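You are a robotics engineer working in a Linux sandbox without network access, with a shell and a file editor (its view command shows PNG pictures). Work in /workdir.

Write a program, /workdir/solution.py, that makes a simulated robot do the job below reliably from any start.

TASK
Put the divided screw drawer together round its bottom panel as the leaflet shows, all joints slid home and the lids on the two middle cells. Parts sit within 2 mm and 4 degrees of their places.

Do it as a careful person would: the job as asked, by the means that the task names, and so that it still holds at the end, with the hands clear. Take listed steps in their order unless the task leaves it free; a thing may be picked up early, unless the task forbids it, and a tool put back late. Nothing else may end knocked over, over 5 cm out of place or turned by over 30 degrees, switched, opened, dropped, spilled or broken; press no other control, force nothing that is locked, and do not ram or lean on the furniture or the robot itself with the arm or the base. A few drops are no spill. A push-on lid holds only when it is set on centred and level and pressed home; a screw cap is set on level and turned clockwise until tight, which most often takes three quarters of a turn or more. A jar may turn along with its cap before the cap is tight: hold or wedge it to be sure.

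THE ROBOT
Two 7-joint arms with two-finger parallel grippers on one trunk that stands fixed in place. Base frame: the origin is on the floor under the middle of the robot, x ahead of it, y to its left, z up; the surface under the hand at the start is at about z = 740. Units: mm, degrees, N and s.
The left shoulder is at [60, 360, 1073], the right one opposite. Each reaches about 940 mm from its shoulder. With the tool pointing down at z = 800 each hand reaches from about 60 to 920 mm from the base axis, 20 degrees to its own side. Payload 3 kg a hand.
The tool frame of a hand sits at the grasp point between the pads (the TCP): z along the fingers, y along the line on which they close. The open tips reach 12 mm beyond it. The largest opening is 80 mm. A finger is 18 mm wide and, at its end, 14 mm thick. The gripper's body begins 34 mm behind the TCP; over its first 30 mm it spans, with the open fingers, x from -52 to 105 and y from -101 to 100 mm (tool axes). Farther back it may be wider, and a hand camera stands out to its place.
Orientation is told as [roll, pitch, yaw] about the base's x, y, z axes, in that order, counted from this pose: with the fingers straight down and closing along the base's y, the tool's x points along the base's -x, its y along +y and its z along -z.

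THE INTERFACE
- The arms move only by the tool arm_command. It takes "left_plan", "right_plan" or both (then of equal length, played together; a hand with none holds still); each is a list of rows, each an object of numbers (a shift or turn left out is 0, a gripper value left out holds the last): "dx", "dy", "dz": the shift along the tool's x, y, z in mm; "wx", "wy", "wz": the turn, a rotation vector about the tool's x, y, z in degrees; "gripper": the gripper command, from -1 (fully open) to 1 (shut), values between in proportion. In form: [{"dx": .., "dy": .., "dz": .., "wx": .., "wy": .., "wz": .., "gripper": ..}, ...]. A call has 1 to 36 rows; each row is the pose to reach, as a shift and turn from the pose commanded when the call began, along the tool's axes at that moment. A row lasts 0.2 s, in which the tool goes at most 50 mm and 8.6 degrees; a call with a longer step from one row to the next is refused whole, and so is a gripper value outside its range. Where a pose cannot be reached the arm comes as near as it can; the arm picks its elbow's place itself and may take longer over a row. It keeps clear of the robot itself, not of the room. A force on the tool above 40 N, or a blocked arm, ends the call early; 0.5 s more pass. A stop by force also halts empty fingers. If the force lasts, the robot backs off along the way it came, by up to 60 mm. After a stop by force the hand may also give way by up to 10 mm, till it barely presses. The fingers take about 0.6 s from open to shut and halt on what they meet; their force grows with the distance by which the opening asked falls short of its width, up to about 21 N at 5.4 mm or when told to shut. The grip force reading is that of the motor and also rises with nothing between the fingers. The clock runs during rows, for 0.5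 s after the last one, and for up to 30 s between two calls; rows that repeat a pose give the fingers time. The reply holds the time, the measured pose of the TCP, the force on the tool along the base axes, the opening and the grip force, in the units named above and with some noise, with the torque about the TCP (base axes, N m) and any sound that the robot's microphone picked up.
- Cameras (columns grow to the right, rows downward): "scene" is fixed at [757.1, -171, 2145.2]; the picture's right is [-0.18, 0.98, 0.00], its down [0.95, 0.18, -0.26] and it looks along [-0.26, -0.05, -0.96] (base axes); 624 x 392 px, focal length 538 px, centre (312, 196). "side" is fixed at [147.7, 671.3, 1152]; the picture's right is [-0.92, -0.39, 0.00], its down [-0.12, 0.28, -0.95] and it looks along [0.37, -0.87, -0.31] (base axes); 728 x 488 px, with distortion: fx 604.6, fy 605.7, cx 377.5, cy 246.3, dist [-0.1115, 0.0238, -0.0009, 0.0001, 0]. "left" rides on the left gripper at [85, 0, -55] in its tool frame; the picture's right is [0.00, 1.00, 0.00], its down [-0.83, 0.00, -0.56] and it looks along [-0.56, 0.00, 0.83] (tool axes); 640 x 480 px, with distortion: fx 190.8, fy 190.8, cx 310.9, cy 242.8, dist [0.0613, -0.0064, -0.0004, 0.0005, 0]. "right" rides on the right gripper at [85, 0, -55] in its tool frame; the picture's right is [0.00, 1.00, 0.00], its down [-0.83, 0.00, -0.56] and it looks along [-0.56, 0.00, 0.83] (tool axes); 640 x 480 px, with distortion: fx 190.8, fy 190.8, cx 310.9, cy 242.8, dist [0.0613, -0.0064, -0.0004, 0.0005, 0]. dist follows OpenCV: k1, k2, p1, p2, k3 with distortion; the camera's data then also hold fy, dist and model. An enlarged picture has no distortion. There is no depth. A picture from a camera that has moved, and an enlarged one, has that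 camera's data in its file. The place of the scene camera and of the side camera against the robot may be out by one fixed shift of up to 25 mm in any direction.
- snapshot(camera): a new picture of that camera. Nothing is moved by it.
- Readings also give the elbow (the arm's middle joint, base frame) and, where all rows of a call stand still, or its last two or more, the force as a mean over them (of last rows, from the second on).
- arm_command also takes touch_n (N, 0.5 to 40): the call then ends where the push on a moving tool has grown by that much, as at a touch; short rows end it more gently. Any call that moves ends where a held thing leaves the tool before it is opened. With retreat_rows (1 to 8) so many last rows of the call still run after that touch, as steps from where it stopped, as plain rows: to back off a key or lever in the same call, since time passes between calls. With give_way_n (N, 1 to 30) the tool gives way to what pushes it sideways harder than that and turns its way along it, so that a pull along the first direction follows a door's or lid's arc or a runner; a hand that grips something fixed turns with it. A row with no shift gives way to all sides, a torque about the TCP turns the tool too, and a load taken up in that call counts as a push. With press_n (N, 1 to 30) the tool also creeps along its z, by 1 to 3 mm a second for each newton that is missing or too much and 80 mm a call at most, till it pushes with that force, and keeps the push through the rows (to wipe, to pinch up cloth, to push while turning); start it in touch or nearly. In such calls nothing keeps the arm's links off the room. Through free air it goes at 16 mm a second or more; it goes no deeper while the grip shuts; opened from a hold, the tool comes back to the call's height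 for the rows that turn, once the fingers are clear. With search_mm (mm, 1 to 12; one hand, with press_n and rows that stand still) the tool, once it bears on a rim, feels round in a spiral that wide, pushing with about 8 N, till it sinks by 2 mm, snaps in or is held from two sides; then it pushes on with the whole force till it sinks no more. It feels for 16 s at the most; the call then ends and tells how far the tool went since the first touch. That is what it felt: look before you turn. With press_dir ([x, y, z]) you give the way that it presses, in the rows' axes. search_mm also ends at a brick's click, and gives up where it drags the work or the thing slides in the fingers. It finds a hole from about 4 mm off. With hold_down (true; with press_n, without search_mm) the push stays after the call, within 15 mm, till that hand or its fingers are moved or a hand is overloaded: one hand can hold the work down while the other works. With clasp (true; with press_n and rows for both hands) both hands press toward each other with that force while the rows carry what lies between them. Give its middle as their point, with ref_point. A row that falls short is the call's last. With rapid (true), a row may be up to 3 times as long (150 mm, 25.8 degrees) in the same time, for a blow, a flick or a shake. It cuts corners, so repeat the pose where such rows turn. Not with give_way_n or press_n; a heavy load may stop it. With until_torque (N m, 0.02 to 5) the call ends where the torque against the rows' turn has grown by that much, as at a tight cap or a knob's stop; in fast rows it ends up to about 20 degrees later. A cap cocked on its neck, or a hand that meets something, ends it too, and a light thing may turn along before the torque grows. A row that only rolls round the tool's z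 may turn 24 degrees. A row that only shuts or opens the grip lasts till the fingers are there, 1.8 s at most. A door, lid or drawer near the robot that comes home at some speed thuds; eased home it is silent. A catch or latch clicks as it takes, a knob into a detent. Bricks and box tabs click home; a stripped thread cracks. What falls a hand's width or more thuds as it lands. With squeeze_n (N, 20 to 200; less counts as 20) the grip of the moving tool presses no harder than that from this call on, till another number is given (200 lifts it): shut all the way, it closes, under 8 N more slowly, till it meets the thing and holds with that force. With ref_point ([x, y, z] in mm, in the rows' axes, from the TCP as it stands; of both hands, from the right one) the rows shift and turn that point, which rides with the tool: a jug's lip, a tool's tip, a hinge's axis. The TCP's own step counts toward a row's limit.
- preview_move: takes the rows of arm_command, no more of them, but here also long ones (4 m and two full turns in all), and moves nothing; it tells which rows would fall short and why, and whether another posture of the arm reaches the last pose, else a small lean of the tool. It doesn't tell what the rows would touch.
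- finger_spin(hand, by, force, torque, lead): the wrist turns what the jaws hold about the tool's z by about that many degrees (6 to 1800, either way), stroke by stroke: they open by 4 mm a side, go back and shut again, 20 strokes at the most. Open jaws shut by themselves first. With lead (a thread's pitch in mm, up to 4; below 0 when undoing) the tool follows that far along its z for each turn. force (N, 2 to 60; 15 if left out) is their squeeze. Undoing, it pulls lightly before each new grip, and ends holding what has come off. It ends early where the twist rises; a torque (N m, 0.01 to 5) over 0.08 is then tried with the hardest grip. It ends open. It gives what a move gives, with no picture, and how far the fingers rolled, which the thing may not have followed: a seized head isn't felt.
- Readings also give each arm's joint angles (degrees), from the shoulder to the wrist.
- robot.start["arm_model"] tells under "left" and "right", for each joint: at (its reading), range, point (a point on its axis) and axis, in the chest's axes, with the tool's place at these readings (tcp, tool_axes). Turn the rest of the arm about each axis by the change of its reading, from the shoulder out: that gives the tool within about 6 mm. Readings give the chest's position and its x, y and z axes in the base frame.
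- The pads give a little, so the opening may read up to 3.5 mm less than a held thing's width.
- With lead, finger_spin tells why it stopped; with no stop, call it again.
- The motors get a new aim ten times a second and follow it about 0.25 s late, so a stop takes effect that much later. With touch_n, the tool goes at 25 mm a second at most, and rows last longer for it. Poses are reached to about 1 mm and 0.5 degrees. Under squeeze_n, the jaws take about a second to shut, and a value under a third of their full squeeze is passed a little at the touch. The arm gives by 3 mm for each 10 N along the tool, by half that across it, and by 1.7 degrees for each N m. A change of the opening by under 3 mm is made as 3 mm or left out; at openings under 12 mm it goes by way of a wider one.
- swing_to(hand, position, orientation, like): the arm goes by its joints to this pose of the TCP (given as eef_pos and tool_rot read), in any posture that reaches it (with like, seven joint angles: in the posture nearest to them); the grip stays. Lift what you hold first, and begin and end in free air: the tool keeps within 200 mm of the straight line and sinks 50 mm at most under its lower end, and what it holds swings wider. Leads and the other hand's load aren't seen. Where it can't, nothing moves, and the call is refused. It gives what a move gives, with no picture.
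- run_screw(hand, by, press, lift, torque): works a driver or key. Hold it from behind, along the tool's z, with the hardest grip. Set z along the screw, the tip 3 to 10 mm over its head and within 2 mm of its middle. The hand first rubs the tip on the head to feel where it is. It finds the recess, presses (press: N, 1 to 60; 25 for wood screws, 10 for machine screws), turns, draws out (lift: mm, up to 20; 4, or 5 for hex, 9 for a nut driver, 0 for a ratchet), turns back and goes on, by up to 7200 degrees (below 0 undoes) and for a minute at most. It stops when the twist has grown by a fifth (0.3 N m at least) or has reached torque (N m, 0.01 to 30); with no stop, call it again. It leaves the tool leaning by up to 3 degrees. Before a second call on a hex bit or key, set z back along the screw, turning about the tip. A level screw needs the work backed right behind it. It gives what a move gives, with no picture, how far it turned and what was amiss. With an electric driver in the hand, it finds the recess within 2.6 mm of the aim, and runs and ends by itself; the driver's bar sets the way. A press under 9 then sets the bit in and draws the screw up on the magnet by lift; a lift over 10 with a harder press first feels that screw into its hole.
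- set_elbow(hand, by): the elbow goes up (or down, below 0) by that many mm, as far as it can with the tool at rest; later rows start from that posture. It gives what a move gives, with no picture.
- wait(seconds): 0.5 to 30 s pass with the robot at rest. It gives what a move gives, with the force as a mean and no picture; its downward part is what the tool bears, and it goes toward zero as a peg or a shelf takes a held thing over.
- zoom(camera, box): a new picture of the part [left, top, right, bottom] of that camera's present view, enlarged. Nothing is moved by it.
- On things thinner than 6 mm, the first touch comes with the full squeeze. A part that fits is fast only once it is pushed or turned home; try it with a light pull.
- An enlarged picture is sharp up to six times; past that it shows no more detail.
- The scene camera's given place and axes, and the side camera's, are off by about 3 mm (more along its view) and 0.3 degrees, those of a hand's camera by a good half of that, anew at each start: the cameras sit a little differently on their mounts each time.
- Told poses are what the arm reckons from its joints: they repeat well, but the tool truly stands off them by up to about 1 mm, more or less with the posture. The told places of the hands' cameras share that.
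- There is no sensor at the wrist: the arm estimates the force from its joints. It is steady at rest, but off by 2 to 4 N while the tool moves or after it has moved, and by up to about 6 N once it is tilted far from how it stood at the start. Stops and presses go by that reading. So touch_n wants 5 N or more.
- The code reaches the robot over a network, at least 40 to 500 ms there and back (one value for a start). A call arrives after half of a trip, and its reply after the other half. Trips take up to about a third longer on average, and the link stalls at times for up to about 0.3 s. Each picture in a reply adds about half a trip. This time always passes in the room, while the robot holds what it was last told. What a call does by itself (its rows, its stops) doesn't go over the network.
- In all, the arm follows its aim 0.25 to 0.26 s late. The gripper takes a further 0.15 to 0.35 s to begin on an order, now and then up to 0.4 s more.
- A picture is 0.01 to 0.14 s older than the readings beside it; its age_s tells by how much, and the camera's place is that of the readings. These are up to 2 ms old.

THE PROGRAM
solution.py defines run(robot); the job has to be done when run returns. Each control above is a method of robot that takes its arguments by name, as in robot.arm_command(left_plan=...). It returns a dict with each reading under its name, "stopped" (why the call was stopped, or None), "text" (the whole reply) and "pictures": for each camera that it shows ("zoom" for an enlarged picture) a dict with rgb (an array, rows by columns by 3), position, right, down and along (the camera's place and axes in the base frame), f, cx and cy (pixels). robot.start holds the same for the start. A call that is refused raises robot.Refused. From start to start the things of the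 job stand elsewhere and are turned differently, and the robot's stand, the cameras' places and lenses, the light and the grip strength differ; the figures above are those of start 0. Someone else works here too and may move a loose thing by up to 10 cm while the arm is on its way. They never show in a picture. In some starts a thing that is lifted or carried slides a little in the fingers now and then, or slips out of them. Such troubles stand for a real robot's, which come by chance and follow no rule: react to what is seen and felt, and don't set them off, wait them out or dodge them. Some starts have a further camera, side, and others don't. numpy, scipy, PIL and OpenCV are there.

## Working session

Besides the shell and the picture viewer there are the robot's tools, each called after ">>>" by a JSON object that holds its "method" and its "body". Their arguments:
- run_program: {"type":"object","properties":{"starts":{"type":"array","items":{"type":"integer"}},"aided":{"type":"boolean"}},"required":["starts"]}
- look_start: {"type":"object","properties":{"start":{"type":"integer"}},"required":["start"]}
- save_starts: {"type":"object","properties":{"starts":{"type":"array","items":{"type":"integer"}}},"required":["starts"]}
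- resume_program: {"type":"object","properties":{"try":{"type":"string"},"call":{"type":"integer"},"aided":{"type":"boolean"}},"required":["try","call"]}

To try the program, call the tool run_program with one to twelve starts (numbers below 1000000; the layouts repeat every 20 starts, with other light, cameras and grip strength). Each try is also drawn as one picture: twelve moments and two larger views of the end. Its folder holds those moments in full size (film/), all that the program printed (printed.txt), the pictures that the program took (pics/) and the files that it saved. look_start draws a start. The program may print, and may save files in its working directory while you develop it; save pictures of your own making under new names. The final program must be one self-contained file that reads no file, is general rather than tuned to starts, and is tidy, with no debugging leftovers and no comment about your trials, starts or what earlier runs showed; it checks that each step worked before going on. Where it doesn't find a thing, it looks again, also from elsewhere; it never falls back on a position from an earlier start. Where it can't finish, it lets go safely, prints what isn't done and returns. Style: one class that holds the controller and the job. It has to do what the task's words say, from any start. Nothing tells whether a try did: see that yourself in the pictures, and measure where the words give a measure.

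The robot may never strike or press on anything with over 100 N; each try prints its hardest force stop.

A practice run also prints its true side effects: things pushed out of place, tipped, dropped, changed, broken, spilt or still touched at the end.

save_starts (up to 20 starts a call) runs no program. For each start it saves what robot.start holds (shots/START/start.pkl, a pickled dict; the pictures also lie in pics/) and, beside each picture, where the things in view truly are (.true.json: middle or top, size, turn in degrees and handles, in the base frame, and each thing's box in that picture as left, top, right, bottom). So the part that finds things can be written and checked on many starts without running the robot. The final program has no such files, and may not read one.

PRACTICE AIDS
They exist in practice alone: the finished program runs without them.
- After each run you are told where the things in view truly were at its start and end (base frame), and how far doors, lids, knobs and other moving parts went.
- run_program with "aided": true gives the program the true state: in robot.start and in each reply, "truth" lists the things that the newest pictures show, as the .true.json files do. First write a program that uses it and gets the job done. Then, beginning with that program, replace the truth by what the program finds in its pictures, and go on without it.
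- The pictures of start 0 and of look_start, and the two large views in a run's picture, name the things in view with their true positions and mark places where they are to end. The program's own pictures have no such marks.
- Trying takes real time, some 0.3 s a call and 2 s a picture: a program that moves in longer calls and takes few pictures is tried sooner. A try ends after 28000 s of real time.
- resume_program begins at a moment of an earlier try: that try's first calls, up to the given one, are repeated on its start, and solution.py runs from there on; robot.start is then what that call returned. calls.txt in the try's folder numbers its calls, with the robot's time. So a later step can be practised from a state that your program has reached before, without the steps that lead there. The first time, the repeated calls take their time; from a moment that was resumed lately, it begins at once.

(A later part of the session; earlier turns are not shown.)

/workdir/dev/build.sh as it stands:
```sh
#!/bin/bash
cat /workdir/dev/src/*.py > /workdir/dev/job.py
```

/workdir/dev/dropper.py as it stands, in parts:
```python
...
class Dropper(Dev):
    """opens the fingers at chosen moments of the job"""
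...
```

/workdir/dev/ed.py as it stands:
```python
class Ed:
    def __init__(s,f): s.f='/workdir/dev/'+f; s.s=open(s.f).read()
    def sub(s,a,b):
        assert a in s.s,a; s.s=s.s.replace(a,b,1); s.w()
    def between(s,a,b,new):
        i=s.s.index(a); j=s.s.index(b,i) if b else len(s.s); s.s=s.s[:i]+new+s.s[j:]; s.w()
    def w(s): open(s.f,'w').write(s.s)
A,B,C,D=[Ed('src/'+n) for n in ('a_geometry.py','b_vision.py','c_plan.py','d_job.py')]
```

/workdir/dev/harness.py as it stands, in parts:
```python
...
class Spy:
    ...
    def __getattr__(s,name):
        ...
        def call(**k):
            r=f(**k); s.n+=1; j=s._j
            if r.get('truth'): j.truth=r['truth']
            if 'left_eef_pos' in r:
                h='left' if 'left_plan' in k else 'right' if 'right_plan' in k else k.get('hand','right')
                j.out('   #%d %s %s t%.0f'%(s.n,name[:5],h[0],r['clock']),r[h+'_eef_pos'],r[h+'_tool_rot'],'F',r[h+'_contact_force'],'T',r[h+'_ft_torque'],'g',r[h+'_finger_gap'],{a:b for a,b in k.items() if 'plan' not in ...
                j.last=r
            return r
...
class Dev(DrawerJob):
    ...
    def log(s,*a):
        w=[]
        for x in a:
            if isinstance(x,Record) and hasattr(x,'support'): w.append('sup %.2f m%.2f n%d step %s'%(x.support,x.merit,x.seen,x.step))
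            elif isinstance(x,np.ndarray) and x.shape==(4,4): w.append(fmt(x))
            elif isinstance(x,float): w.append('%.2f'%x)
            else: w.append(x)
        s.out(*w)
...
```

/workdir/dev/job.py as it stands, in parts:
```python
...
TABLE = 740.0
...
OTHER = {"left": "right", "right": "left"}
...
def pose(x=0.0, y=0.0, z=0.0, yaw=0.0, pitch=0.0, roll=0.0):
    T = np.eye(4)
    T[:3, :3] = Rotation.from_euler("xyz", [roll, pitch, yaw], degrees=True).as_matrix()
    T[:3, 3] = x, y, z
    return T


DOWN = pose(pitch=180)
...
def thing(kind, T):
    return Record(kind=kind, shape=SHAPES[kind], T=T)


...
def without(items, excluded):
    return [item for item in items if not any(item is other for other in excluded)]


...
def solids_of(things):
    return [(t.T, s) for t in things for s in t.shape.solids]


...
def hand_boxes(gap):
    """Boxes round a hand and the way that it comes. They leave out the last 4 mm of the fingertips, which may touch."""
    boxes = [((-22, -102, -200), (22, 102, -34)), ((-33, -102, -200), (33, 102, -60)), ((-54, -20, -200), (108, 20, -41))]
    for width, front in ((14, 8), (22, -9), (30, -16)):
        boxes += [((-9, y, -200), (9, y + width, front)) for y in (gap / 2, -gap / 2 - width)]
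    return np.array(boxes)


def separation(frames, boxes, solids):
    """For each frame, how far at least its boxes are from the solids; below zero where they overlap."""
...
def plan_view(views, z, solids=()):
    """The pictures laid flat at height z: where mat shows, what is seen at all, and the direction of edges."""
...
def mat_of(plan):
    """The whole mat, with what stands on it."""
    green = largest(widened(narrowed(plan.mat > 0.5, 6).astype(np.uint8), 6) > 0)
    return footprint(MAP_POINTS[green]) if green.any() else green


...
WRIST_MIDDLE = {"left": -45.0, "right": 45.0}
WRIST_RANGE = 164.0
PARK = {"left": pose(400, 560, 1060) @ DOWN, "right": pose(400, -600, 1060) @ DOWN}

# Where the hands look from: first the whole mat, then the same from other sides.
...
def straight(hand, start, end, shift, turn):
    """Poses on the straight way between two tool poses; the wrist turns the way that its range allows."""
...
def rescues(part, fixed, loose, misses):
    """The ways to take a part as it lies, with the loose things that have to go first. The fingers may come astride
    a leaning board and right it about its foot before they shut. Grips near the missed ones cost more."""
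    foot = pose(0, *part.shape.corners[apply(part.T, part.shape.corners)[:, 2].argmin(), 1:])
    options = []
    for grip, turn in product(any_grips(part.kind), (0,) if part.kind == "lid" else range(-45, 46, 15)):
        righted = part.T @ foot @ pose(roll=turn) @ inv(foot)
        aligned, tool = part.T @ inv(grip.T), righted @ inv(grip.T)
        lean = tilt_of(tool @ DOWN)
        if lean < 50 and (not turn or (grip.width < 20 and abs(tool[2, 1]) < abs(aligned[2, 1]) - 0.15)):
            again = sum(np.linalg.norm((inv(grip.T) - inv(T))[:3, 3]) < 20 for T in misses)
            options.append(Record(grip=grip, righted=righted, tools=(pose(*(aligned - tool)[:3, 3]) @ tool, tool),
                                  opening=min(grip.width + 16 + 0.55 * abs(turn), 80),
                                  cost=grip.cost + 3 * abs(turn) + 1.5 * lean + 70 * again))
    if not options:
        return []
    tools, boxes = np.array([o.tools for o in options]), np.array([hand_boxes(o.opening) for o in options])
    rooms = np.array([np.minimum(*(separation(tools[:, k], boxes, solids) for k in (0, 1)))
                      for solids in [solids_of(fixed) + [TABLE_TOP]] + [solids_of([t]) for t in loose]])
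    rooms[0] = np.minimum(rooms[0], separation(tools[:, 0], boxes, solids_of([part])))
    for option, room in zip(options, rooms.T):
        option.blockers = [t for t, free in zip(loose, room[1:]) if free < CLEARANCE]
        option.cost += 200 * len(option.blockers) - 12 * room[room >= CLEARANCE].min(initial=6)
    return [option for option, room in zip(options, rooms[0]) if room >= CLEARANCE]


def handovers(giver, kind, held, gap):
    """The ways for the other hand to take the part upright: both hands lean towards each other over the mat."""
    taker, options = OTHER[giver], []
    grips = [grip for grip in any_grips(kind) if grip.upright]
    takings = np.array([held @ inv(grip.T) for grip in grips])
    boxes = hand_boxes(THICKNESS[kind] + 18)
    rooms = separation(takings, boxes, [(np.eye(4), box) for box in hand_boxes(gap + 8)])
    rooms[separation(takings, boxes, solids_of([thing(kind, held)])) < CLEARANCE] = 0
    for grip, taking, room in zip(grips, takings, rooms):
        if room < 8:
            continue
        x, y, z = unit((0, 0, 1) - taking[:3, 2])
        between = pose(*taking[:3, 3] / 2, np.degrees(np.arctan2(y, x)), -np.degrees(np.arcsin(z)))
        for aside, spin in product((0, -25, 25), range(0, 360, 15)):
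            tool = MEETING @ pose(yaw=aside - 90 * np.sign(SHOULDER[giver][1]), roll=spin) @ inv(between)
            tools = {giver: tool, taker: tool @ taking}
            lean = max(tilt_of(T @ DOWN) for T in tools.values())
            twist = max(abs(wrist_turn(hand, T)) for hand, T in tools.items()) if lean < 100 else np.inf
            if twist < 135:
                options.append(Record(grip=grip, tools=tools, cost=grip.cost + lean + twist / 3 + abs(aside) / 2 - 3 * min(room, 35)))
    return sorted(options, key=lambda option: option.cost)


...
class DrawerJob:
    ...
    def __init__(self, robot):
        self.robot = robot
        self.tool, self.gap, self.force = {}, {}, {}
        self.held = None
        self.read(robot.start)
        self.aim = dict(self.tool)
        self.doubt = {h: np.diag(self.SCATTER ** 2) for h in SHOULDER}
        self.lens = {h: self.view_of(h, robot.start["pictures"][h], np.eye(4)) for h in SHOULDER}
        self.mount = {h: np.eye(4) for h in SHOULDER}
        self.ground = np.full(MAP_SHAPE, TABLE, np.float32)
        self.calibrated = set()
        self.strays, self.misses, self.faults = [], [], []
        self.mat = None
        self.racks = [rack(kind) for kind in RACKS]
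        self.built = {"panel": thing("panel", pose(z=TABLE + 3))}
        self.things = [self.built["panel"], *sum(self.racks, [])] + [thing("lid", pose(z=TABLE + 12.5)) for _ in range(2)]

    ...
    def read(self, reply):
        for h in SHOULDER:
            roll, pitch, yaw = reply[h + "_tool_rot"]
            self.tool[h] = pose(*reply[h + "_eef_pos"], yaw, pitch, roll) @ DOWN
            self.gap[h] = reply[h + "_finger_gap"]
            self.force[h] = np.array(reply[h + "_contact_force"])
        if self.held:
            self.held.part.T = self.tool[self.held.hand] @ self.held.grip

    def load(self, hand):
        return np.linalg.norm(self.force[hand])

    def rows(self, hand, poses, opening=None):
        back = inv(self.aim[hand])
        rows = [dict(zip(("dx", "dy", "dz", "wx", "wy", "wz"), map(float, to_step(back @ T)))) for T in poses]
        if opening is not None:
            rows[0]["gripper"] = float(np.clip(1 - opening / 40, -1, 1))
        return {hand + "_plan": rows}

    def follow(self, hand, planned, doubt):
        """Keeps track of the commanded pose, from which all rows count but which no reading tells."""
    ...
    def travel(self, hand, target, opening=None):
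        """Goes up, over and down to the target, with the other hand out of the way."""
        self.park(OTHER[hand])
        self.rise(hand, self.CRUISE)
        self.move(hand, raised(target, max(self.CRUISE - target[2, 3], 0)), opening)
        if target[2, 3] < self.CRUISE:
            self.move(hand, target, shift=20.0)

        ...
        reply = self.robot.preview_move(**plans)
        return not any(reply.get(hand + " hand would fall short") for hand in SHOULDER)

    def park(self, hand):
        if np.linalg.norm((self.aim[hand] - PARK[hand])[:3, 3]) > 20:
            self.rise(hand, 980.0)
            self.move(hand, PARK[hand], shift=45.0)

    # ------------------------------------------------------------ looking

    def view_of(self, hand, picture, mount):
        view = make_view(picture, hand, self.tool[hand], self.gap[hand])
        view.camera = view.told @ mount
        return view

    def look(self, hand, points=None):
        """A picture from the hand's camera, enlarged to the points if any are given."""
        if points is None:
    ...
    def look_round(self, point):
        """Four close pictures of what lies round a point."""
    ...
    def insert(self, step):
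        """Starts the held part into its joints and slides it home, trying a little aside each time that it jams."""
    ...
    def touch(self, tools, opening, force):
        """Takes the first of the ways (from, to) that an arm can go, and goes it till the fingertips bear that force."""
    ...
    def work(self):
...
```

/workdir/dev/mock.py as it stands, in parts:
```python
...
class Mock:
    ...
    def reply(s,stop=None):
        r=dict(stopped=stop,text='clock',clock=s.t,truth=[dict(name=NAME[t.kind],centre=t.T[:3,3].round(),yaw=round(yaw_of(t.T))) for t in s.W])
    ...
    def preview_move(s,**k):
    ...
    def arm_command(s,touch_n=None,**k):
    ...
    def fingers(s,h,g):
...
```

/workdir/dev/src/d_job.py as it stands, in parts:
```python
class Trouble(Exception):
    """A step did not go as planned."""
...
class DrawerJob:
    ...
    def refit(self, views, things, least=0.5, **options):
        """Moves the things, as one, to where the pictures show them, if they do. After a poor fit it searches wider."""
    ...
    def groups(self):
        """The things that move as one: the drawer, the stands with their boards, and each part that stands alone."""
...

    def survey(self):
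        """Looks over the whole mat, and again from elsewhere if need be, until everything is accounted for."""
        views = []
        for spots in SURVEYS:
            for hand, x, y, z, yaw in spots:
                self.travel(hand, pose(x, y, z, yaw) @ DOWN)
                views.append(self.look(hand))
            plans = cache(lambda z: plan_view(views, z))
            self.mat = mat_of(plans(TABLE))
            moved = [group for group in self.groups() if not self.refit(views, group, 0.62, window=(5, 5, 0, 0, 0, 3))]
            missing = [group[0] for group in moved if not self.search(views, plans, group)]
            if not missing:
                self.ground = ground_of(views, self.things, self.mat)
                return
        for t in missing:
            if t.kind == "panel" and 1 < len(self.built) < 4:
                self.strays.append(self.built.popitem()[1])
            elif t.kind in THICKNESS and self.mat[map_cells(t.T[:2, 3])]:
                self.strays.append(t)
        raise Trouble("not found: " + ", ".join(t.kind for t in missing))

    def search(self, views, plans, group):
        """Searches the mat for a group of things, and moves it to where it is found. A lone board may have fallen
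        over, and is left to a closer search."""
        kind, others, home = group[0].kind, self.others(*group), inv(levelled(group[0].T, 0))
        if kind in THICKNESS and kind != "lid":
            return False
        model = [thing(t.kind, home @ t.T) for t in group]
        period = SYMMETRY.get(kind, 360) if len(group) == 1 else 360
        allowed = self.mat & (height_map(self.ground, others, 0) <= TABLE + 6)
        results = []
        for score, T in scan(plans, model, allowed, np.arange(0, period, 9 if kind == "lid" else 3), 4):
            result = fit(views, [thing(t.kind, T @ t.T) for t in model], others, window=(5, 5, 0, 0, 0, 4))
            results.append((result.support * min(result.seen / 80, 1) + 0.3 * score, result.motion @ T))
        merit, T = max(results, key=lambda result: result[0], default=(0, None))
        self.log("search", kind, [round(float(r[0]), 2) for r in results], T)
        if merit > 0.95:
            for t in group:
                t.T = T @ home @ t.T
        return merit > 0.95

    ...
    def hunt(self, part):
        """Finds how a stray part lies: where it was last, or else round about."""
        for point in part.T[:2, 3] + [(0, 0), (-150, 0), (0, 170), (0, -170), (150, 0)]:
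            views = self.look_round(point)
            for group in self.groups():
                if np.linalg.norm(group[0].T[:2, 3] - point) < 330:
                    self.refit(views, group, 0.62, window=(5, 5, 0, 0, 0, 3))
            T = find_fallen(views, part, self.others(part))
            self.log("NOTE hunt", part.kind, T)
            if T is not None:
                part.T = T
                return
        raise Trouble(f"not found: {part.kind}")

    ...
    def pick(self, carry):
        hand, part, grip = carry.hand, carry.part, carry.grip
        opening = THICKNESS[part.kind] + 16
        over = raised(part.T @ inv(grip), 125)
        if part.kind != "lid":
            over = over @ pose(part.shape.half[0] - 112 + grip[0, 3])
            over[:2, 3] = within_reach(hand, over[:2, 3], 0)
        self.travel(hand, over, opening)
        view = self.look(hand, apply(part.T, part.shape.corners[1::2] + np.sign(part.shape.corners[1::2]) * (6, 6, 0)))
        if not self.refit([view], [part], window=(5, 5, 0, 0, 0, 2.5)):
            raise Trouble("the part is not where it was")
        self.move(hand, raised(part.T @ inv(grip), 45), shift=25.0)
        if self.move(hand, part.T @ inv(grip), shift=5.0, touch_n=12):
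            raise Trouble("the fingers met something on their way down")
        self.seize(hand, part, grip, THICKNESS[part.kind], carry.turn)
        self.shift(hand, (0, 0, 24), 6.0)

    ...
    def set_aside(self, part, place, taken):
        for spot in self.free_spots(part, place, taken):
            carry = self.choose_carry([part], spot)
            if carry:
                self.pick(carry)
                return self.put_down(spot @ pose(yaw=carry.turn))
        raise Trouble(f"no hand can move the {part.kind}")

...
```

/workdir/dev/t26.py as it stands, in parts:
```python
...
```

```bash
cd /workdir && for d in runs/01[1-9]* runs/02[0-7]*; do [ -f $d/log.txt ] && echo "$(basename $d): $(grep -E '^TROUBLE|^wider' $d/log.txt | cut -c1-70 | tr '\n' ';' | cut -c1-400)"; done; cat runs/026*/printed.txt | head -20; grep -il "thud" runs/0*/log.txt
```

```text
011_start18: TROUBLE the part in the fingers is not seen;
011_start5: TROUBLE not home;
011_start7: TROUBLE blocked;
012_start9: 
013_start18: TROUBLE it does not slide home;
013_start5: TROUBLE it does not slide home;
013_start7: TROUBLE it does not slide home;
013_start9: 
014_start5: 
015_start15: 
016_start15: 
017_start18: TROUBLE no hand reaches both the part and its place;
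017_start19: TROUBLE no hand reaches both the part and its place;
017_start5: TROUBLE no hand reaches both the part and its place;
017_start7: TROUBLE no hand reaches both the part and its place;
018_start18: TROUBLE it does not slide home;
018_start5: TROUBLE the part is not where it was;
019_start5: wider sup 0.88 m0.87 n99 step [-4.03  1.65  4.35  0.09  2.66  1.63] sd;wider sup 0.79 m0.79 n259 step [ 3.7   2.04 -4.29  1.17 -7.35 -0.22] s;wider sup 0.82 m0.82 n266 step [ 0.16 -0.28  1.06  0.48 -3.84  0.25] s;
020_start13: 
021_start13: wider sup 0.86 m0.87 n133 step [  4.45   0.09 -10.75   0.11  -0.25   0;
021_start3: 
022_start4: 
023_start16: 
024_start10: wider sup 0.83 m0.85 n136 step [  2.25   0.87 -10.76  -0.48   7.17   0;wider sup 0.86 m0.86 n218 step [-1.3  -0.78 -5.72  0.23 -0.47  0.03] s;wider sup 0.85 m0.83 n248 step [4.62 0.45 5.45 0.   0.48 0.19] sd [0.2;wider sup 0.73 m0.71 n475 step [-0.01  0.45  4.33 -0.   -5.17 -0.12] s;wider sup 0.73 m0.71 n445 step [-0.78 -1.01 -0.18 -0.    7.12  0.35] s;wider sup 0.88 m0.87 n253 step [-5.32  0.48  
024_start2: wider sup 0.80 m0.83 n182 step [-6.07  1.5   3.91  0.01 -5.76 -0.06] s;TROUBLE stopped in row 1 (right hand): the force on the tool passed it;wider sup 0.87 m0.87 n271 step [ 5.11  0.72 -6.37 -0.    6.04 -0.02] s;wider sup 0.70 m0.70 n505 step [ 5.5  -0.54  4.56 -0.   -4.69 -0.04] s;wider sup 0.72 m0.70 n522 step [ 4.91 -1.2  -5.3  -0.    7.97 -0.05] s;wider sup 0.91 m0.90 n272 step [ 1.08  0.74 -
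024_start20: wider sup 0.88 m0.87 n277 step [  3.42   0.45 -10.74  -0.01   5.85  -0;wider sup 0.83 m0.77 n437 step [-3.97 -0.68  1.6  -0.    1.26  0.06] s;wider sup 0.85 m0.80 n422 step [-4.1  -0.5   5.31 -0.    7.22 -0.14] s;wider sup 0.84 m0.79 n426 step [ -1.26   0.08 -10.41  -0.     6.97   0;wider sup 0.90 m0.89 n272 step [  4.3    0.25 -10.38  -0.     0.03   0;wider sup 0.84 m0.76 n314 step [ 4.09 -0.71  
024_start23: wider sup 0.80 m0.83 n137 step [  4.92  -1.1  -10.09   0.52  -4.72   0;TROUBLE stopped in row 1 (right hand): the force on the tool passed it;wider sup 0.87 m0.87 n274 step [  4.59  -0.16 -10.19  -0.    -0.11  -0;TROUBLE the part slipped out of the fingers;TROUBLE the part is not where it was;TROUBLE the part is not where it was;TROUBLE the part is not where it was;TROUBLE the part is not where it
024_start25: wider sup 0.89 m0.88 n283 step [ 0.61  1.06 -0.45 -0.    0.16 -0.02] s;wider sup 0.73 m0.70 n461 step [ 0.06 -0.51 -0.41  0.    7.12  0.01] s;wider sup 0.81 m0.78 n452 step [ 6.96 -1.35 -1.75  0.    7.01 -0.01] s;wider sup 0.92 m0.91 n289 step [ 0.98  1.13  4.6  -0.   -5.7  -0.08] s;wider sup 0.87 m0.87 n281 step [-5.   -0.27 -0.88  0.   -5.77  0.09] s;wider sup 0.84 m0.80 n289 step [  6.24  -0.59
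024_start26: wider sup 0.87 m0.87 n251 step [ 3.25 -0.36 -6.    0.   -0.16  0.06] s;wider sup 0.85 m0.83 n474 step [ 0.49 -0.02  7.4  -0.    7.44 -0.02] s;wider sup 0.78 m0.76 n415 step [-0.6  -0.16 -0.82 -0.    6.94 -0.08] s;TROUBLE it does not sit in its place;wider sup 0.78 m0.76 n425 step [ 5.8   1.04 -0.27 -0.   -5.13  0.03] s;TROUBLE it does not sit in its place;wider sup 0.79 m0.77 n447 step [ 1.61  1.1
025_start40: 
025_start41: 
025_start44: TROUBLE lid the arm does not reach that far;
025_start45: TROUBLE long the fingers met something on their way down;
025_start46: 
025_start48: 
027_start43: wider sup 0.67 m0.73 n135 step [-5.82  1.38  3.94  0.   -2.88 -0.62];wider sup 0.87 m0.87 n292 step [-5.22 -1.42 -0.49  0.   -0.02  0.02];wider sup 0.79 m0.74 n627 step [-4.74  0.74 -1.32 -0.   -5.96  0.27];wider sup 0.70 m0.68 n478 step [-0.36 -0.47 -0.54  0.   -5.25 -0.14];wider sup 0.90 m0.90 n282 step [-5.82 -1.4  -0.69  0.    0.12  0.1 ];wider sup 0.86 m0.80 n288 step [-0.44  1.27  3.78 -0.  
027_start50: wider sup 0.84 m0.85 n136 step [  1.59   0.05 -10.65   0.04   7.09   0;wider sup 0.85 m0.85 n214 step [-1.74  0.17 -0.12 -0.   -6.65 -0.07];wider sup 0.88 m0.87 n264 step [ 4.24  0.78 -1.56 -0.    6.29 -0.07];wider sup 0.80 m0.79 n271 step [-2.43 -0.35  2.03 -0.    5.16  0.73];wider sup 0.81 m0.77 n430 step [ 6.36 -0.27 -4.59  0.   -4.92  0.06];wider sup 0.85 m0.81 n430 step [4.62 0.33 4.7  0.   0
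027_start52: wider sup 0.84 m0.85 n136 step [  2.25   0.19 -11.08  -0.03   6.57  -0;wider sup 0.88 m0.88 n267 step [-0.33  0.61 -1.11 -0.   -0.06  0.17];wider sup 0.74 m0.71 n496 step [ 3.92  0.24 -4.9  -0.    8.07 -0.15];wider sup 0.71 m0.71 n486 step [-0.37 -0.03  4.72  0.   -4.58  0.12];wider sup 0.90 m0.90 n290 step [-0.23 -0.98 -0.96  0.    5.89  0.01];wider sup 0.86 m0.86 n280 step [ 3.67 -0.38 -4.1   0.
long divider 1: it does not sit in its place
long divider 1: it does not go into its joints
long divider 1: it does not go into its joints
long divider 1: the part slipped out of the fingers
long divider 1: not found: long
long divider 1: not found: long
Not done: long divider 1, long divider 2, lid 1, lid 2
lid 2: the fingers did not close on the part
The drawer is put together.
runs/023_start16/log.txt
runs/025_start40/log.txt
runs/025_start41/log.txt
runs/025_start44/log.txt
runs/025_start45/log.txt
runs/028_start47/log.txt
runs/029_start47/log.txt
```

```bash
cd /workdir && for r in runs/029_start47 runs/029_start49; do grep -n -B14 "does not reach" $r/log.txt | grep -v "^[0-9]*-miss" | cut -c1-220; echo; done
```

```text
531-   #247 arm_c l t677 [504.8, 53.5, 801.8] [0.1, -0.3, 6.6] F [1.6, 1.4, 1.2] T [-0.08, 0.26, -0.07] g 11.7    
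533-DRAWN [-0.2   0.35  0.23 -0.21 -0.62 -0.76]
534-   #248 arm_c l t679 [504.8, 53.5, 801.8] [0.1, -0.3, 6.6] F [1.6, 1.0, 1.1] T [-0.11, 0.18, -0.05] g 22.7    
536-   #249 arm_c l t680 [505.2, 53.7, 841.8] [0.0, -0.3, 6.6] F [1.3, 0.8, 0.2] T [-0.11, 0.16, -0.01] g 22.7    
538-   #250 arm_c l t682 [504.7, 53.9, 915.2] [0.0, -0.4, 6.6] F [2.3, 1.8, -0.5] T [-0.14, 0.37, 0.0] g 22.7    
540-   #251 arm_c l t685 [475.1, -65.2, 959.5] [-0.2, 0.2, -83.1] F [1.4, 1.8, 1.6] T [-0.22, 0.23, -0.06] g 79.9    
542-   #252 view left f322
543-   #253 arm_c l t686 [521.9, -90.0, 959.7] [-0.2, -0.1, -82.8] F [2.6, 1.2, 0.9] T [-0.13, 0.25, -0.08] g 79.9    
545:TROUBLE the arm does not reach that far

316-   #149 arm_c l t395 [695.4, 128.0, 855.5] [6.9, 0.1, -74.1] F [0.0, -1.3, -2.2] T [-0.23, -0.03, -0.05] g 52.9    
318-   #150 arm_c l t398 [701.8, 130.5, 800.5] [6.9, 0.1, -74.1] F [-0.6, -1.8, -2.1] T [-0.03, -0.09, 0.06] g 52.9 {'touch_n': 7}   
320-NOTE depth [-0.15  0.12 -0.36]
321-   #151 arm_c l t402 [742.9, 142.3, 819.5] [6.7, 0.2, -74.1] F [-3.9, -2.3, -1.5] T [-0.19, 0.09, -0.02] g 53.4 {'touch_n': 12}   
323-   #152 arm_c l t408 [742.0, 140.4, 824.3] [6.9, 0.1, -73.4] F [-9.6, -3.0, 7.4] T [-0.15, -0.06, 0.26] g 27.1    
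325-   #153 arm_c l t410 [743.1, 139.4, 833.6] [7.3, -0.4, -72.9] F [3.4, -2.9, 8.8] T [-0.15, 0.15, -0.05] g 40.6    
327-   #154 arm_c l t413 [736.8, 140.6, 879.6] [6.9, -0.1, -73.9] F [-1.6, -1.4, -1.0] T [-0.01, -0.09, -0.11] g 41.0    
329:TROUBLE the arm does not reach that far
```

```bash
cd /workdir && sed -n 538,546p runs/029_start47/log.txt | cut -c1-220; sed -n 318,330p runs/029_start49/log.txt | cut -c1-220; grep -n -E "^(249|25[0-4])\b" runs/029_start47/calls.txt | cut -c1-400; head -3 runs/029_start47/calls.txt | cut -c1-300
```

```text
   #250 arm_c l t682 [504.7, 53.9, 915.2] [0.0, -0.4, 6.6] F [2.3, 1.8, -0.5] T [-0.14, 0.37, 0.0] g 22.7    
miss [ 0.18  0.46 -0.2   0.04 -0.15  0.08]
   #251 arm_c l t685 [475.1, -65.2, 959.5] [-0.2, 0.2, -83.1] F [1.4, 1.8, 1.6] T [-0.22, 0.23, -0.06] g 79.9    
miss [-0.12 -0.18  0.5   0.2   0.2   0.22]
   #252 view left f322
   #253 arm_c l t686 [521.9, -90.0, 959.7] [-0.2, -0.1, -82.8] F [2.6, 1.2, 0.9] T [-0.13, 0.25, -0.08] g 79.9    
miss [ 0.  0.  0. -0.  0.  0.]
TROUBLE the arm does not reach that far
   #254 arm_c l t689 [418.8, 239.6, 1080.1] [-0.1, -0.1, 0.0] F [1.1, 1.1, -0.7] T [-0.11, 0.11, -0.09] g 79.9    
   #150 arm_c l t398 [701.8, 130.5, 800.5] [6.9, 0.1, -74.1] F [-0.6, -1.8, -2.1] T [-0.03, -0.09, 0.06] g 52.9 {'touch_n': 7}   
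miss [-0.15  0.12 -0.36  0.08 -0.07  0.04]
NOTE depth [-0.15  0.12 -0.36]
   #151 arm_c l t402 [742.9, 142.3, 819.5] [6.7, 0.2, -74.1] F [-3.9, -2.3, -1.5] T [-0.19, 0.09, -0.02] g 53.4 {'touch_n': 12}   
miss [-0.04 -0.72 -0.11  0.28  0.03  0.05]
   #152 arm_c l t408 [742.0, 140.4, 824.3] [6.9, 0.1, -73.4] F [-9.6, -3.0, 7.4] T [-0.15, -0.06, 0.26] g 27.1    
miss [-1.58 -1.36 -5.06  0.05  0.02 -0.66]
   #153 arm_c l t410 [743.1, 139.4, 833.6] [7.3, -0.4, -72.9] F [3.4, -2.9, 8.8] T [-0.15, 0.15, -0.05] g 40.6    
miss [-0. -0.  0.  0. -0.  0.]
   #154 arm_c l t413 [736.8, 140.6, 879.6] [6.9, -0.1, -73.9] F [-1.6, -1.4, -1.0] T [-0.01, -0.09, -0.11] g 41.0    
miss [-0.  0. -0. -0.  0.  0.]
TROUBLE the arm does not reach that far
   #155 arm_c l t414 [737.0, 140.6, 914.7] [6.9, -0.1, -73.9] F [-0.2, -1.7, -1.8] T [0.04, -0.06, -0.17] g 41.0    
249:249 680.1 s arm_command
250:250 681.5 s arm_command
251:251 684.6 s arm_command
252:252 684.8 s zoom
253:253 686.0 s arm_command
254:254 689.1 s arm_command
1 3.9 s arm_command
2 5.9 s arm_command
3 6.0 s snapshot
```

```bash
cd /workdir && python3 - <<'E'
import re
s=open('dev/harness.py').read()
s=s.replace("""'g',r[h+'_finger_gap'],""","""'g',r[h+'_finger_gap'],'J',[int(q) for q in r[h+'_joint angles']],""")
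open('dev/harness.py','w').write(s)
E
cat > solution.py <<'E'
import sys; sys.path.insert(0,'/workdir/dev')
from harness import *
def run(robot):
    st=robot.start
    print(st['left_eef_pos'],st['left_joint angles'],st['left_elbow'],st['right_eef_pos'],st['right_elbow'])
    j=Dev(robot); h='left'
    T=pose(594,-131,960,-83)@DOWN
    r=robot.preview_move(**j.rows(h,straight(h,j.aim[h],T,35,7.5))); print(r['text'][:600])
    r=robot.arm_command(**j.rows(h,straight(h,j.aim[h],T,35,7.5))); print(r['text'][:200],r['left_eef_pos'],r['left_joint angles'],r['left_elbow'])
    r=robot.wait(seconds=1); print(r['left_eef_pos'],r['left_joint angles'],r['left_elbow'])
E
python3 -c "
import pickle
st=pickle.load(open('/workdir/shots/0/start.pkl','rb')); 
for j in st['arm_model']['left']['joints'] if 'joints' in st['arm_model']['left'] else st['arm_model']['left']: print(j)
"
```

```text
at
range
point
axis
slides
tcp
tool_axes
```

>>> {"method": "resume_program", "body": {"try": "029_start47", "call": 252}}

```text
start 47: the program ran to its end; ended at 688 s after 5 calls; force stops 0; side effects: none; picture: runs/030_start47/film.png
truly, at the start (base frame, mm): drawer bottom panel middle [527.0, -54.0, 743.0], turned 97.0 degrees; walnut drawer front middle [579.0, -390.0, 784.0], turned -110.0 degrees; drawer back middle [634.0, -410.0, 784.0], turned 70.0 degrees; dovetailed drawer side middle [585.0, 228.0, 784.0], turned 110.0 degrees; long divider middle [470.0, -351.0, 771.0], turned -110.0 degrees; walnut cell lid middle [356.0, -90.0, 752.0], turned -120.0 degrees; dovetailed drawer side middle [640.0, 248.0, 784.0], turned 110.0 degrees; long divider middle [525.0, -371.0, 771.0], turned -110.0 degrees; walnut cell lid middle [340.0, -206.0,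 752.0], turned 11.0 degrees; short divider middle [422.0, 169.0, 771.0], turned -70.0 degrees; short divider middle [477.0, 188.0, 771.0], turned -70.0 degrees; short divider middle [531.0, 208.0, 771.0], turned -70.0 degrees; five-slot stand middle [531.0, 208.0, 752.0], turned -70.0 degrees; screw drawer leaflet middle [865.0, -176.0, 873.0], turned -91.0 degrees; four-slot stand middle [552.0, -380.0, 752.0], turned -110.0 degrees; hold-down arm middle [464.0, 748.0, 768.0], turned -90.0 degrees
truly, at the end (base frame, mm): drawer bottom panel middle [527.0, -54.0, 743.0], turned 97.0 degrees; walnut drawer front middle [444.0, -63.0, 776.0], turned -83.0 degrees; drawer back middle [634.0, -410.0, 784.0], turned 70.0 degrees; dovetailed drawer side middle [515.0, 54.0, 776.0], turned -173.0 degrees; long divider middle [470.0, -351.0, 771.0], turned -110.0 degrees; walnut cell lid middle [356.0, -90.0, 752.0], turned -120.0 degrees; dovetailed drawer side middle [797.0, 290.0, 770.0], turned 107.0 degrees; long divider middle [525.0, -371.0, 771.0], turned -110.0 degrees; walnut cell lid middle [340.0, -206.0, 752.0], turned 11.0 degrees; short divider middle [604.0, 229.0, 771.0], turned -73.0 degrees; short divider middle [659.0, 249.0, 771.0], turned -73.0 degrees; short divider middle [714.0, 265.0, 771.0], turned -73.0 degrees; four-slot stand middle [552.0, -380.0, 752.0], turned -110.0 degrees; screw drawer leaflet middle [865.0, -176.0, 873.0], turned -91.0 degrees
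[475.6, -64.7, 959.2] [157.8, -54.3, -98.1, 111.3, -57.8, 71.5, -1.9] [335.1, 384.0, 1247.8] [399.9, -599.6, 1059.9] [11.1, -355.9, 1395.9]
left hand would fall short: row 2, 3, 4 (row 2: joint 1 at its end (1 is at the shoulder); short by 16.0 mm and 0.0 degrees; another posture of the arm reaches the last pose)
clock: 686.6
left_eef_pos: [521.7, -90.5, 959.8]
left_tool_rot: [-0.2, 0.0, -82.9]
left_contact_force: [2.0, 1.5, -1.1]
left_ft_torque: [-0.06, 0.26, 0.04]
left_finger_gap: 79.9
left_grasp_force: 0.0
 [521.7, -90.5, 959.8] [163.8, -70.9, -92.2, 98.4, -71.2, 85.2, -1.9] [370.9, 363.9, 1172.9]
[521.6, -90.3, 960.0] [163.8, -70.9, -92.3, 98.4, -71.3, 85.2, -1.9] [371.0, 365.0, 1173.0]
```

```bash
cd /workdir/dev && python3 -c "
import pickle
st=pickle.load(open('/workdir/shots/0/start.pkl','rb')); print(st['arm_model']['left']['range'],st['arm_model']['right']['range'])
" && python3 - <<'E'
from ed import *
D.sub("""        self.tool, self.gap, self.force = {}, {}, {}
        self.held = None
        self.read(robot.start)
        self.aim = dict(self.tool)
""","""        self.tool, self.gap, self.force, self.joints = {}, {}, {}, {}
        self.held = None
        self.read(robot.start)
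        self.aim, self.posture = dict(self.tool), dict(self.joints)
""")
D.sub("""            self.force[h] = np.array(reply[h + "_contact_force"])
""","""            self.force[h] = np.array(reply[h + "_contact_force"])
            self.joints[h] = list(reply[h + "_joint angles"])
""")
D.sub('''        """Goes up, over and down to the target, with the other hand out of the way."""
        self.park(OTHER[hand])
''','''        """Goes up, over and down to the target."""
        self.get_ready(hand)
''')
D.sub('''        self.park(OTHER[hand])
        poses = [self.aim[hand]]''','''        self.get_ready(hand)
        poses = [self.aim[hand]]''')
D.sub('''    # ------------------------------------------------------------ looking
''','''    def get_ready(self, hand):
        """Takes the other hand out of the way, and unwinds this arm if its many turns have twisted it."""
        self.park(OTHER[hand])
        if abs(self.joints[hand][2]) > TWISTED:
            self.log("NOTE unwind", self.joints[hand])
            self.park(hand)
            with suppress(self.robot.Refused):
                self.read(self.robot.swing_to(hand=hand, position=PARK[hand][:3, 3].tolist(), orientation=[0, 0, 0],
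                                              like=self.posture[hand]))
                self.follow(hand, PARK[hand], 3)

    # ------------------------------------------------------------ looking
''')
C.sub("WRIST_RANGE = 164.0\n","WRIST_RANGE = 164.0\nTWISTED = 70.0\n")
A.sub('''    """Boxes round a hand and the way that it comes. They leave out the last 4 mm of the fingertips, which may touch."""''',
'''    """Boxes round a hand and the way that it comes, and last the space between its fingers. They leave out the last
    4 mm of the fingertips, which may touch."""''')
A.sub("    return np.array(boxes)\n\n\ndef separation","    return np.array(boxes + [((-9, -gap / 2, -200), (9, gap / 2, 8))])\n\n\ndef separation")
C.sub("separation(tools[:, 0], boxes, solids_of([part]))","separation(tools[:, 0], boxes[:, :-1], solids_of([part]))")
C.sub("rooms[separation(takings, boxes, solids_of([thing(kind, held)]))","rooms[separation(takings, boxes[:-1], solids_of([thing(kind, held)]))")
E
./build.sh; cat > ../solution.py <<'E'
import sys; sys.path.insert(0,'/workdir/dev')
from harness import *
def run(robot):
    j=Dev(robot); h='left'; j.posture[h]=[11.5,-8.7,5.1,136.9,0.9,51.7,15.9]
    j.travel(h,pose(594,-131,960,-83)@DOWN)
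    for k in range(3):
        for p in ((620,240),(500,100),(700,100)): 
            j.look=lambda *a:None
            j.look_round(np.array(p,float))
E
```

```text
[[-164.0, 164.0], [-99.0, 99.0], [-164.0, 164.0], [6.0, 174.0], [-164.0, 164.0], [-33.0, 179.0], [-209.0, 119.0]] [[-164.0, 164.0], [-99.0, 99.0], [-164.0, 164.0], [6.0, 174.0], [-164.0, 164.0], [-33.0, 179.0], [-209.0, 119.0]]
```

>>> {"method": "resume_program", "body": {"try": "029_start47", "call": 252}}

```text
start 47: the program ran to its end; ended at 859 s after 47 calls; force stops 0; side effects: none; picture: runs/031_start47/film.png
truly, at the start (base frame, mm): drawer bottom panel middle [527.0, -54.0, 743.0], turned 97.0 degrees; walnut drawer front middle [579.0, -390.0, 784.0], turned -110.0 degrees; drawer back middle [634.0, -410.0, 784.0], turned 70.0 degrees; dovetailed drawer side middle [585.0, 228.0, 784.0], turned 110.0 degrees; long divider middle [470.0, -351.0, 771.0], turned -110.0 degrees; walnut cell lid middle [356.0, -90.0, 752.0], turned -120.0 degrees; dovetailed drawer side middle [640.0, 248.0, 784.0], turned 110.0 degrees; long divider middle [525.0, -371.0, 771.0], turned -110.0 degrees; walnut cell lid middle [340.0, -206.0, 752.0], turned 11.0 degrees; short divider middle [422.0, 169.0, 771.0], turned -70.0 degrees; short divider middle [477.0, 188.0, 771.0], turned -70.0 degrees; short divider middle [531.0, 208.0, 771.0], turned -70.0 degrees; five-slot stand middle [531.0, 208.0, 752.0], turned -70.0 degrees; screw drawer leaflet middle [865.0, -176.0, 873.0], turned -91.0 degrees; four-slot stand middle [552.0, -380.0, 752.0], turned -110.0 degrees; hold-down arm middle [464.0, 748.0, 768.0], turned -90.0 degrees
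truly, at the end (base frame, mm): drawer bottom panel middle [527.0, -54.0, 743.0], turned 97.0 degrees; walnut drawer front middle [444.0, -63.0, 776.0], turned -83.0 degrees; drawer back middle [634.0, -410.0, 784.0], turned 70.0 degrees; dovetailed drawer side middle [515.0, 54.0, 776.0], turned -173.0 degrees; long divider middle [470.0, -351.0, 771.0], turned -110.0 degrees; walnut cell lid middle [356.0, -90.0, 752.0], turned -120.0 degrees; dovetailed drawer side middle [797.0, 290.0, 770.0], turned 107.0 degrees; long divider middle [525.0, -371.0, 771.0], turned -110.0 degrees; walnut cell lid middle [340.0, -206.0, 752.0], turned 11.0 degrees; short divider middle [604.0, 229.0, 771.0], turned -73.0 degrees; short divider middle [659.0, 249.0, 771.0], turned -73.0 degrees; short divider middle [714.0, 265.0, 771.0], turned -73.0 degrees; five-slot stand middle [714.0, 266.0, 752.0], turned -72.0 degrees; screw drawer leaflet middle [865.0, -176.0, 873.0], turned -91.0 degrees; four-slot stand middle [552.0, -380.0, 752.0], turned -110.0 degrees
```

```bash
cd /workdir && grep -v "^miss" runs/031_start47/log.txt | sed -E 's/F \[.*J/J/' | cut -c1-150; grep -A1 swing runs/031_start47/log.txt | grep miss
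```

```text
NOTE unwind [157.8, -54.3, -98.1, 111.3, -57.8, 71.5, -1.9]
   #1 arm_c l t686 [475.1, -65.2, 980.5] [-0.2, 0.1, -82.8] J [157, -53, -96, 110, -56, 73, -2]    
   #2 arm_c l t691 [399.1, 558.9, 1058.6] [-0.3, -0.3, 0.2] J [49, -71, -61, 142, -56, 91, 16]    
   #3 swing l t694 [400.0, 559.8, 1059.8] [0.1, -0.1, 0.0] J [2, -30, -30, 146, -17, 61, -16] {'position': [400.0, 560.0, 1060.0], 'orientation': [0, 
   #4 arm_c l t699 [593.6, -131.3, 960.9] [-0.3, 0.2, -83.2] J [41, 37, 1, 79, 0, 63, -40]    
   #5 arm_c l t702 [664.2, 230.7, 1000.4] [0.2, -0.1, 167.9] J [4, 16, 8, 108, -2, 56, -178]    
   #6 arm_c l t706 [629.1, 284.0, 1000.3] [0.1, 0.1, -102.0] J [8, 8, 0, 118, 0, 52, -94]    
   #7 arm_c l t708 [575.7, 249.7, 1000.1] [0.0, -0.2, -11.7] J [13, 1, -1, 128, 0, 50, 0]    
   #8 arm_c l t712 [610.8, 196.0, 999.7] [0.2, 0.0, 78.0] J [19, 9, -2, 117, 0, 53, 94]    
   #9 arm_c l t720 [544.5, 86.2, 1000.1] [0.1, 0.2, 171.5] J [10, 6, 19, 122, -2, 51, -157]    
   #10 arm_c l t721 [538.2, 77.2, 1000.1] [0.1, 0.1, 149.4] J [10, 6, 20, 122, -2, 51, -178]    
   #11 arm_c l t724 [522.6, 139.1, 1000.3] [0.0, 0.0, -120.4] J [9, -1, 16, 130, 0, 50, -95]    
   #12 arm_c l t728 [461.1, 121.9, 1000.0] [0.1, 0.1, -30.7] J [8, -9, 22, 139, 4, 49, -3]    
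   #13 arm_c l t732 [476.9, 61.8, 999.9] [0.3, 0.0, 59.2] J [6, 0, 29, 130, 0, 50, 94]    
   #14 arm_c l t739 [741.8, 83.5, 999.6] [0.0, -0.2, 157.7] J [-6, 46, 44, 71, -31, 74, -165]    
   #15 arm_c l t742 [716.6, 141.3, 999.6] [0.3, -0.2, -112.1] J [-6, 32, 31, 88, -17, 64, -83]    
   #16 arm_c l t746 [657.7, 117.7, 999.9] [0.2, -0.1, -22.0] J [5, 21, 18, 101, -8, 58, 5]    
   #17 arm_c l t749 [683.1, 58.1, 999.6] [0.0, -0.2, 67.9] J [21, 29, 5, 88, -3, 62, 95]    
   #18 arm_c l t756 [664.0, 230.7, 1000.1] [-0.1, -0.2, 167.9] J [-26, 20, 42, 107, -16, 57, -169]    
   #19 arm_c l t760 [629.4, 284.1, 1000.1] [0.3, -0.2, -101.9] J [-21, 10, 30, 118, -6, 52, -90]    
   #20 arm_c l t763 [575.7, 249.6, 999.4] [0.2, -0.2, -11.9] J [-14, 1, 26, 128, -1, 50, 1]    
   #21 arm_c l t766 [610.5, 195.9, 1000.3] [0.2, 0.0, 78.2] J [-9, 9, 26, 118, -5, 53, 98]    
   #22 arm_c l t774 [544.5, 86.8, 1000.2] [0.0, 0.0, 171.3] J [-26, 10, 57, 121, -11, 52, -151]    
   #23 arm_c l t775 [538.8, 76.8, 1000.2] [-0.1, 0.1, 149.4] J [-28, 11, 60, 121, -13, 53, -170]    
   #24 arm_c l t778 [522.2, 138.9, 1000.0] [-0.1, 0.0, -120.4] J [-27, -1, 52, 130, 1, 50, -96]    
   #25 arm_c l t781 [461.2, 123.4, 999.7] [-0.1, 0.0, -30.4] J [-32, -17, 61, 139, 20, 51, -15]    
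   #26 arm_c l t784 [477.4, 61.3, 1000.5] [0.1, 0.2, 59.6] J [-55, -28, 86, 128, 34, 58, 70]    
NOTE unwind [-55.6, -28.9, 86.7, 128.7, 34.7, 58.4, 70.2]
   #27 arm_c l t787 [400.3, 560.3, 1059.9] [-0.3, 0.2, 0.0] J [-47, -27, 16, 146, 8, 60, -37]    
   #28 swing l t790 [399.9, 560.3, 1059.9] [0.1, 0.1, 0.2] J [2, -30, -30, 146, -17, 61, -16] {'position': [400.0, 560.0, 1060.0], 'orientation': [0, 
   #29 arm_c l t796 [739.8, 82.0, 1001.2] [0.3, 0.1, 157.6] J [30, 38, -12, 73, 8, 68, -184]    
   #30 arm_c l t799 [717.0, 141.9, 1000.9] [0.2, -0.1, -111.9] J [42, 32, -29, 88, 17, 64, -103]    
   #31 arm_c l t802 [658.4, 116.9, 1000.1] [0.2, -0.2, -21.9] J [62, 28, -46, 100, 22, 61, -13]    
   #32 arm_c l t806 [682.8, 58.0, 999.4] [0.1, -0.3, 67.9] J [68, 43, -57, 86, 37, 70, 73]    
   #33 arm_c l t813 [664.1, 230.1, 999.9] [-0.1, -0.2, 167.7] J [34, 17, -24, 108, 8, 56, -185]    
   #34 arm_c l t816 [629.2, 284.0, 999.5] [0.2, -0.2, -101.9] J [42, 10, -36, 118, 8, 53, -100]    
   #35 arm_c l t820 [576.7, 249.5, 999.6] [0.2, -0.1, -12.1] J [49, 1, -37, 128, 1, 50, 0]    
   #36 arm_c l t823 [610.5, 195.6, 1000.8] [0.2, -0.1, 78.1] J [58, 12, -43, 117, 10, 53, 87]    
   #37 arm_c l t831 [544.4, 86.9, 1000.0] [-0.1, 0.1, 171.5] J [43, 6, -14, 122, 1, 51, -160]    
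   #38 arm_c l t832 [538.8, 77.4, 999.6] [-0.1, 0.1, 149.4] J [42, 6, -12, 122, 1, 51, -181]    
   #39 arm_c l t835 [523.0, 138.7, 999.9] [-0.1, -0.1, -120.4] J [39, 0, -14, 130, 0, 50, -94]    
   #40 arm_c l t838 [461.2, 123.3, 1000.5] [0.1, -0.1, -30.6] J [36, -8, -6, 139, -1, 48, 1]    
   #41 arm_c l t842 [477.3, 61.5, 1000.2] [0.0, 0.1, 59.7] J [33, 0, 1, 130, 0, 50, 95]    
   #42 arm_c l t849 [742.2, 83.2, 999.7] [0.1, -0.1, 157.8] J [8, 40, 19, 72, -13, 69, -173]    
   #43 arm_c l t852 [717.2, 141.3, 1000.0] [0.1, 0.0, -112.1] J [15, 29, 4, 88, -2, 62, -92]    
   #44 arm_c l t856 [658.3, 116.6, 1000.0] [-0.2, 0.1, -22.0] J [27, 20, -6, 101, 2, 58, -1]    
   #45 arm_c l t858 [683.0, 58.2, 999.6] [0.1, 0.2, 67.8] J [41, 30, -18, 88, 10, 63, 87]    
miss [ 0.  -0.2  0.2 -0.1 -0.1 -0. ]
miss [ 0.1  0.3  0.1 -0.1  0.1 -0.2]
```

```bash
cd /workdir/dev && python3 - <<'E'
from ed import *
C.sub("TWISTED = 70.0\n","")
D.sub("if abs(self.joints[hand][2]) > TWISTED:","if abs(self.joints[hand][2]) > (85 if self.held else 55):")
D.sub('''            plans = cache(lambda z: plan_view(views, z))
            self.mat = mat_of(plans(TABLE))
            moved = [group for group in self.groups() if not self.refit(views, group, 0.62, window=(5, 5, 0, 0, 0, 3))]
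            missing = [group[0] for group in moved if not self.search(views, plans, group)]
''','''            self.mat = mat_of(plan_view(views, TABLE))
            missing = self.locate(views, self.groups())
''')
D.sub('''    def search(self, views, plans, group):''','''    def locate(self, views, groups):
        """Brings the groups to where the pictures show them, and gives the first thing of each that they do not."""
        plans = cache(lambda z: plan_view(views, z))
        moved = [group for group in groups if not self.refit(views, group, 0.62, window=(5, 5, 0, 0, 0, 3))]
        return [group[0] for group in moved if not self.search(views, plans, group)]

    def search(self, views, plans, group):''')
D.sub('''            for group in self.groups():
                if np.linalg.norm(group[0].T[:2, 3] - point) < 330:
                    self.refit(views, group, 0.62, window=(5, 5, 0, 0, 0, 3))
''','''            self.locate(views, [group for group in self.groups()
                                if min(np.linalg.norm(t.T[:2, 3] - point) for t in group) < 200])
''')
D.sub('''            raise Trouble("the part is not where it was")
''','''            if part.kind != "lid":
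                self.lose(part)
            raise Trouble("the part is not where it was")
''')
D.sub('''    def survey(self):''','''    def lose(self, part):
        """Marks a part as a stray: one that has to be searched for and taken up as it lies."""
        self.racks = [without(group, [part]) for group in self.racks]
        self.strays = without(self.strays, [part]) + [part]

    def survey(self):''')
D.sub('''        raise Trouble(f"no hand can move the {part.kind}")''','''        self.lose(part)
        raise Trouble(f"no hand can move the {part.kind}")''')
E
./build.sh; grep -n "strays" src/d_job.py; OMP_NUM_THREADS=1 python3 t26.py
```

```text
26:        self.strays, self.misses, self.faults = [], [], []
87:                self.strays.append(self.held.part)
189:        return groups + [[t] for t in self.others(*sum(groups, []), *self.strays, self.held and self.held.part)]
194:        self.strays = without(self.strays, [part]) + [part]
210:                self.strays.append(self.built.popitem()[1])
212:                self.strays.append(t)
363:        self.strays = without(self.strays, [part])
529:            self.strays.append(part)
563:            loose = [t for t in self.others(*self.built.values(), *self.strays)
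755:        while self.strays:
757:            self.rescue(self.strays[0])
773:        self.strays += [self.built.pop(name) for name in faults]
826:        for part in self.strays:
(41, 1) side tilt59 z782 l w72 x64 HO lean30 c429 B:side op80 | sh c316 op 14 lean 0 [-120.   -0.    0.] 3.1s
(41, 3) long tilt90 z766 r w46 x-64 HO lean0 c317 B:long op62 | sh c371 op 0 lean 0 [-60.  -0.   0.] 4.2s
(44, 0) long tilt89 z767 r w46 x90 HO lean0 c521 B:long B:front op62 | sh c393 op 0 lean 0 [-80.   0.   0.] 4.0s
(46, 0) back tilt52 z784 none | sh c376 op 0 lean 0 [160.  -0.   0.] 2.8s
(46, 4) long tilt89 z767 none | sh c404 op 0 lean 0 [-80.  -0.   0.] 3.1s
(48, 1) short tilt89 z767 l w46 x-64 HO lean0 c507 B:short B:side op62 | sh c378 op 0 lean 0 [-60.  -0.  -0.] 2.4s
028_start47 side tilt32 z786 none | sh c244 op 14 lean 0 [-120.   -0.   -0.] 2.6s
028_start49 side tilt32 z786 none | sh c255 op 14 lean 0 [80.  0.  0.] 2.9s
```

```bash
cd /workdir && cat > dev/droprun.py <<'E'
import sys; sys.path.insert(0,'/workdir/dev')
from dropper import *
def run(robot): Dropper(robot).work()
E
cp dev/droprun.py solution.py
```

```text
(no output)
```

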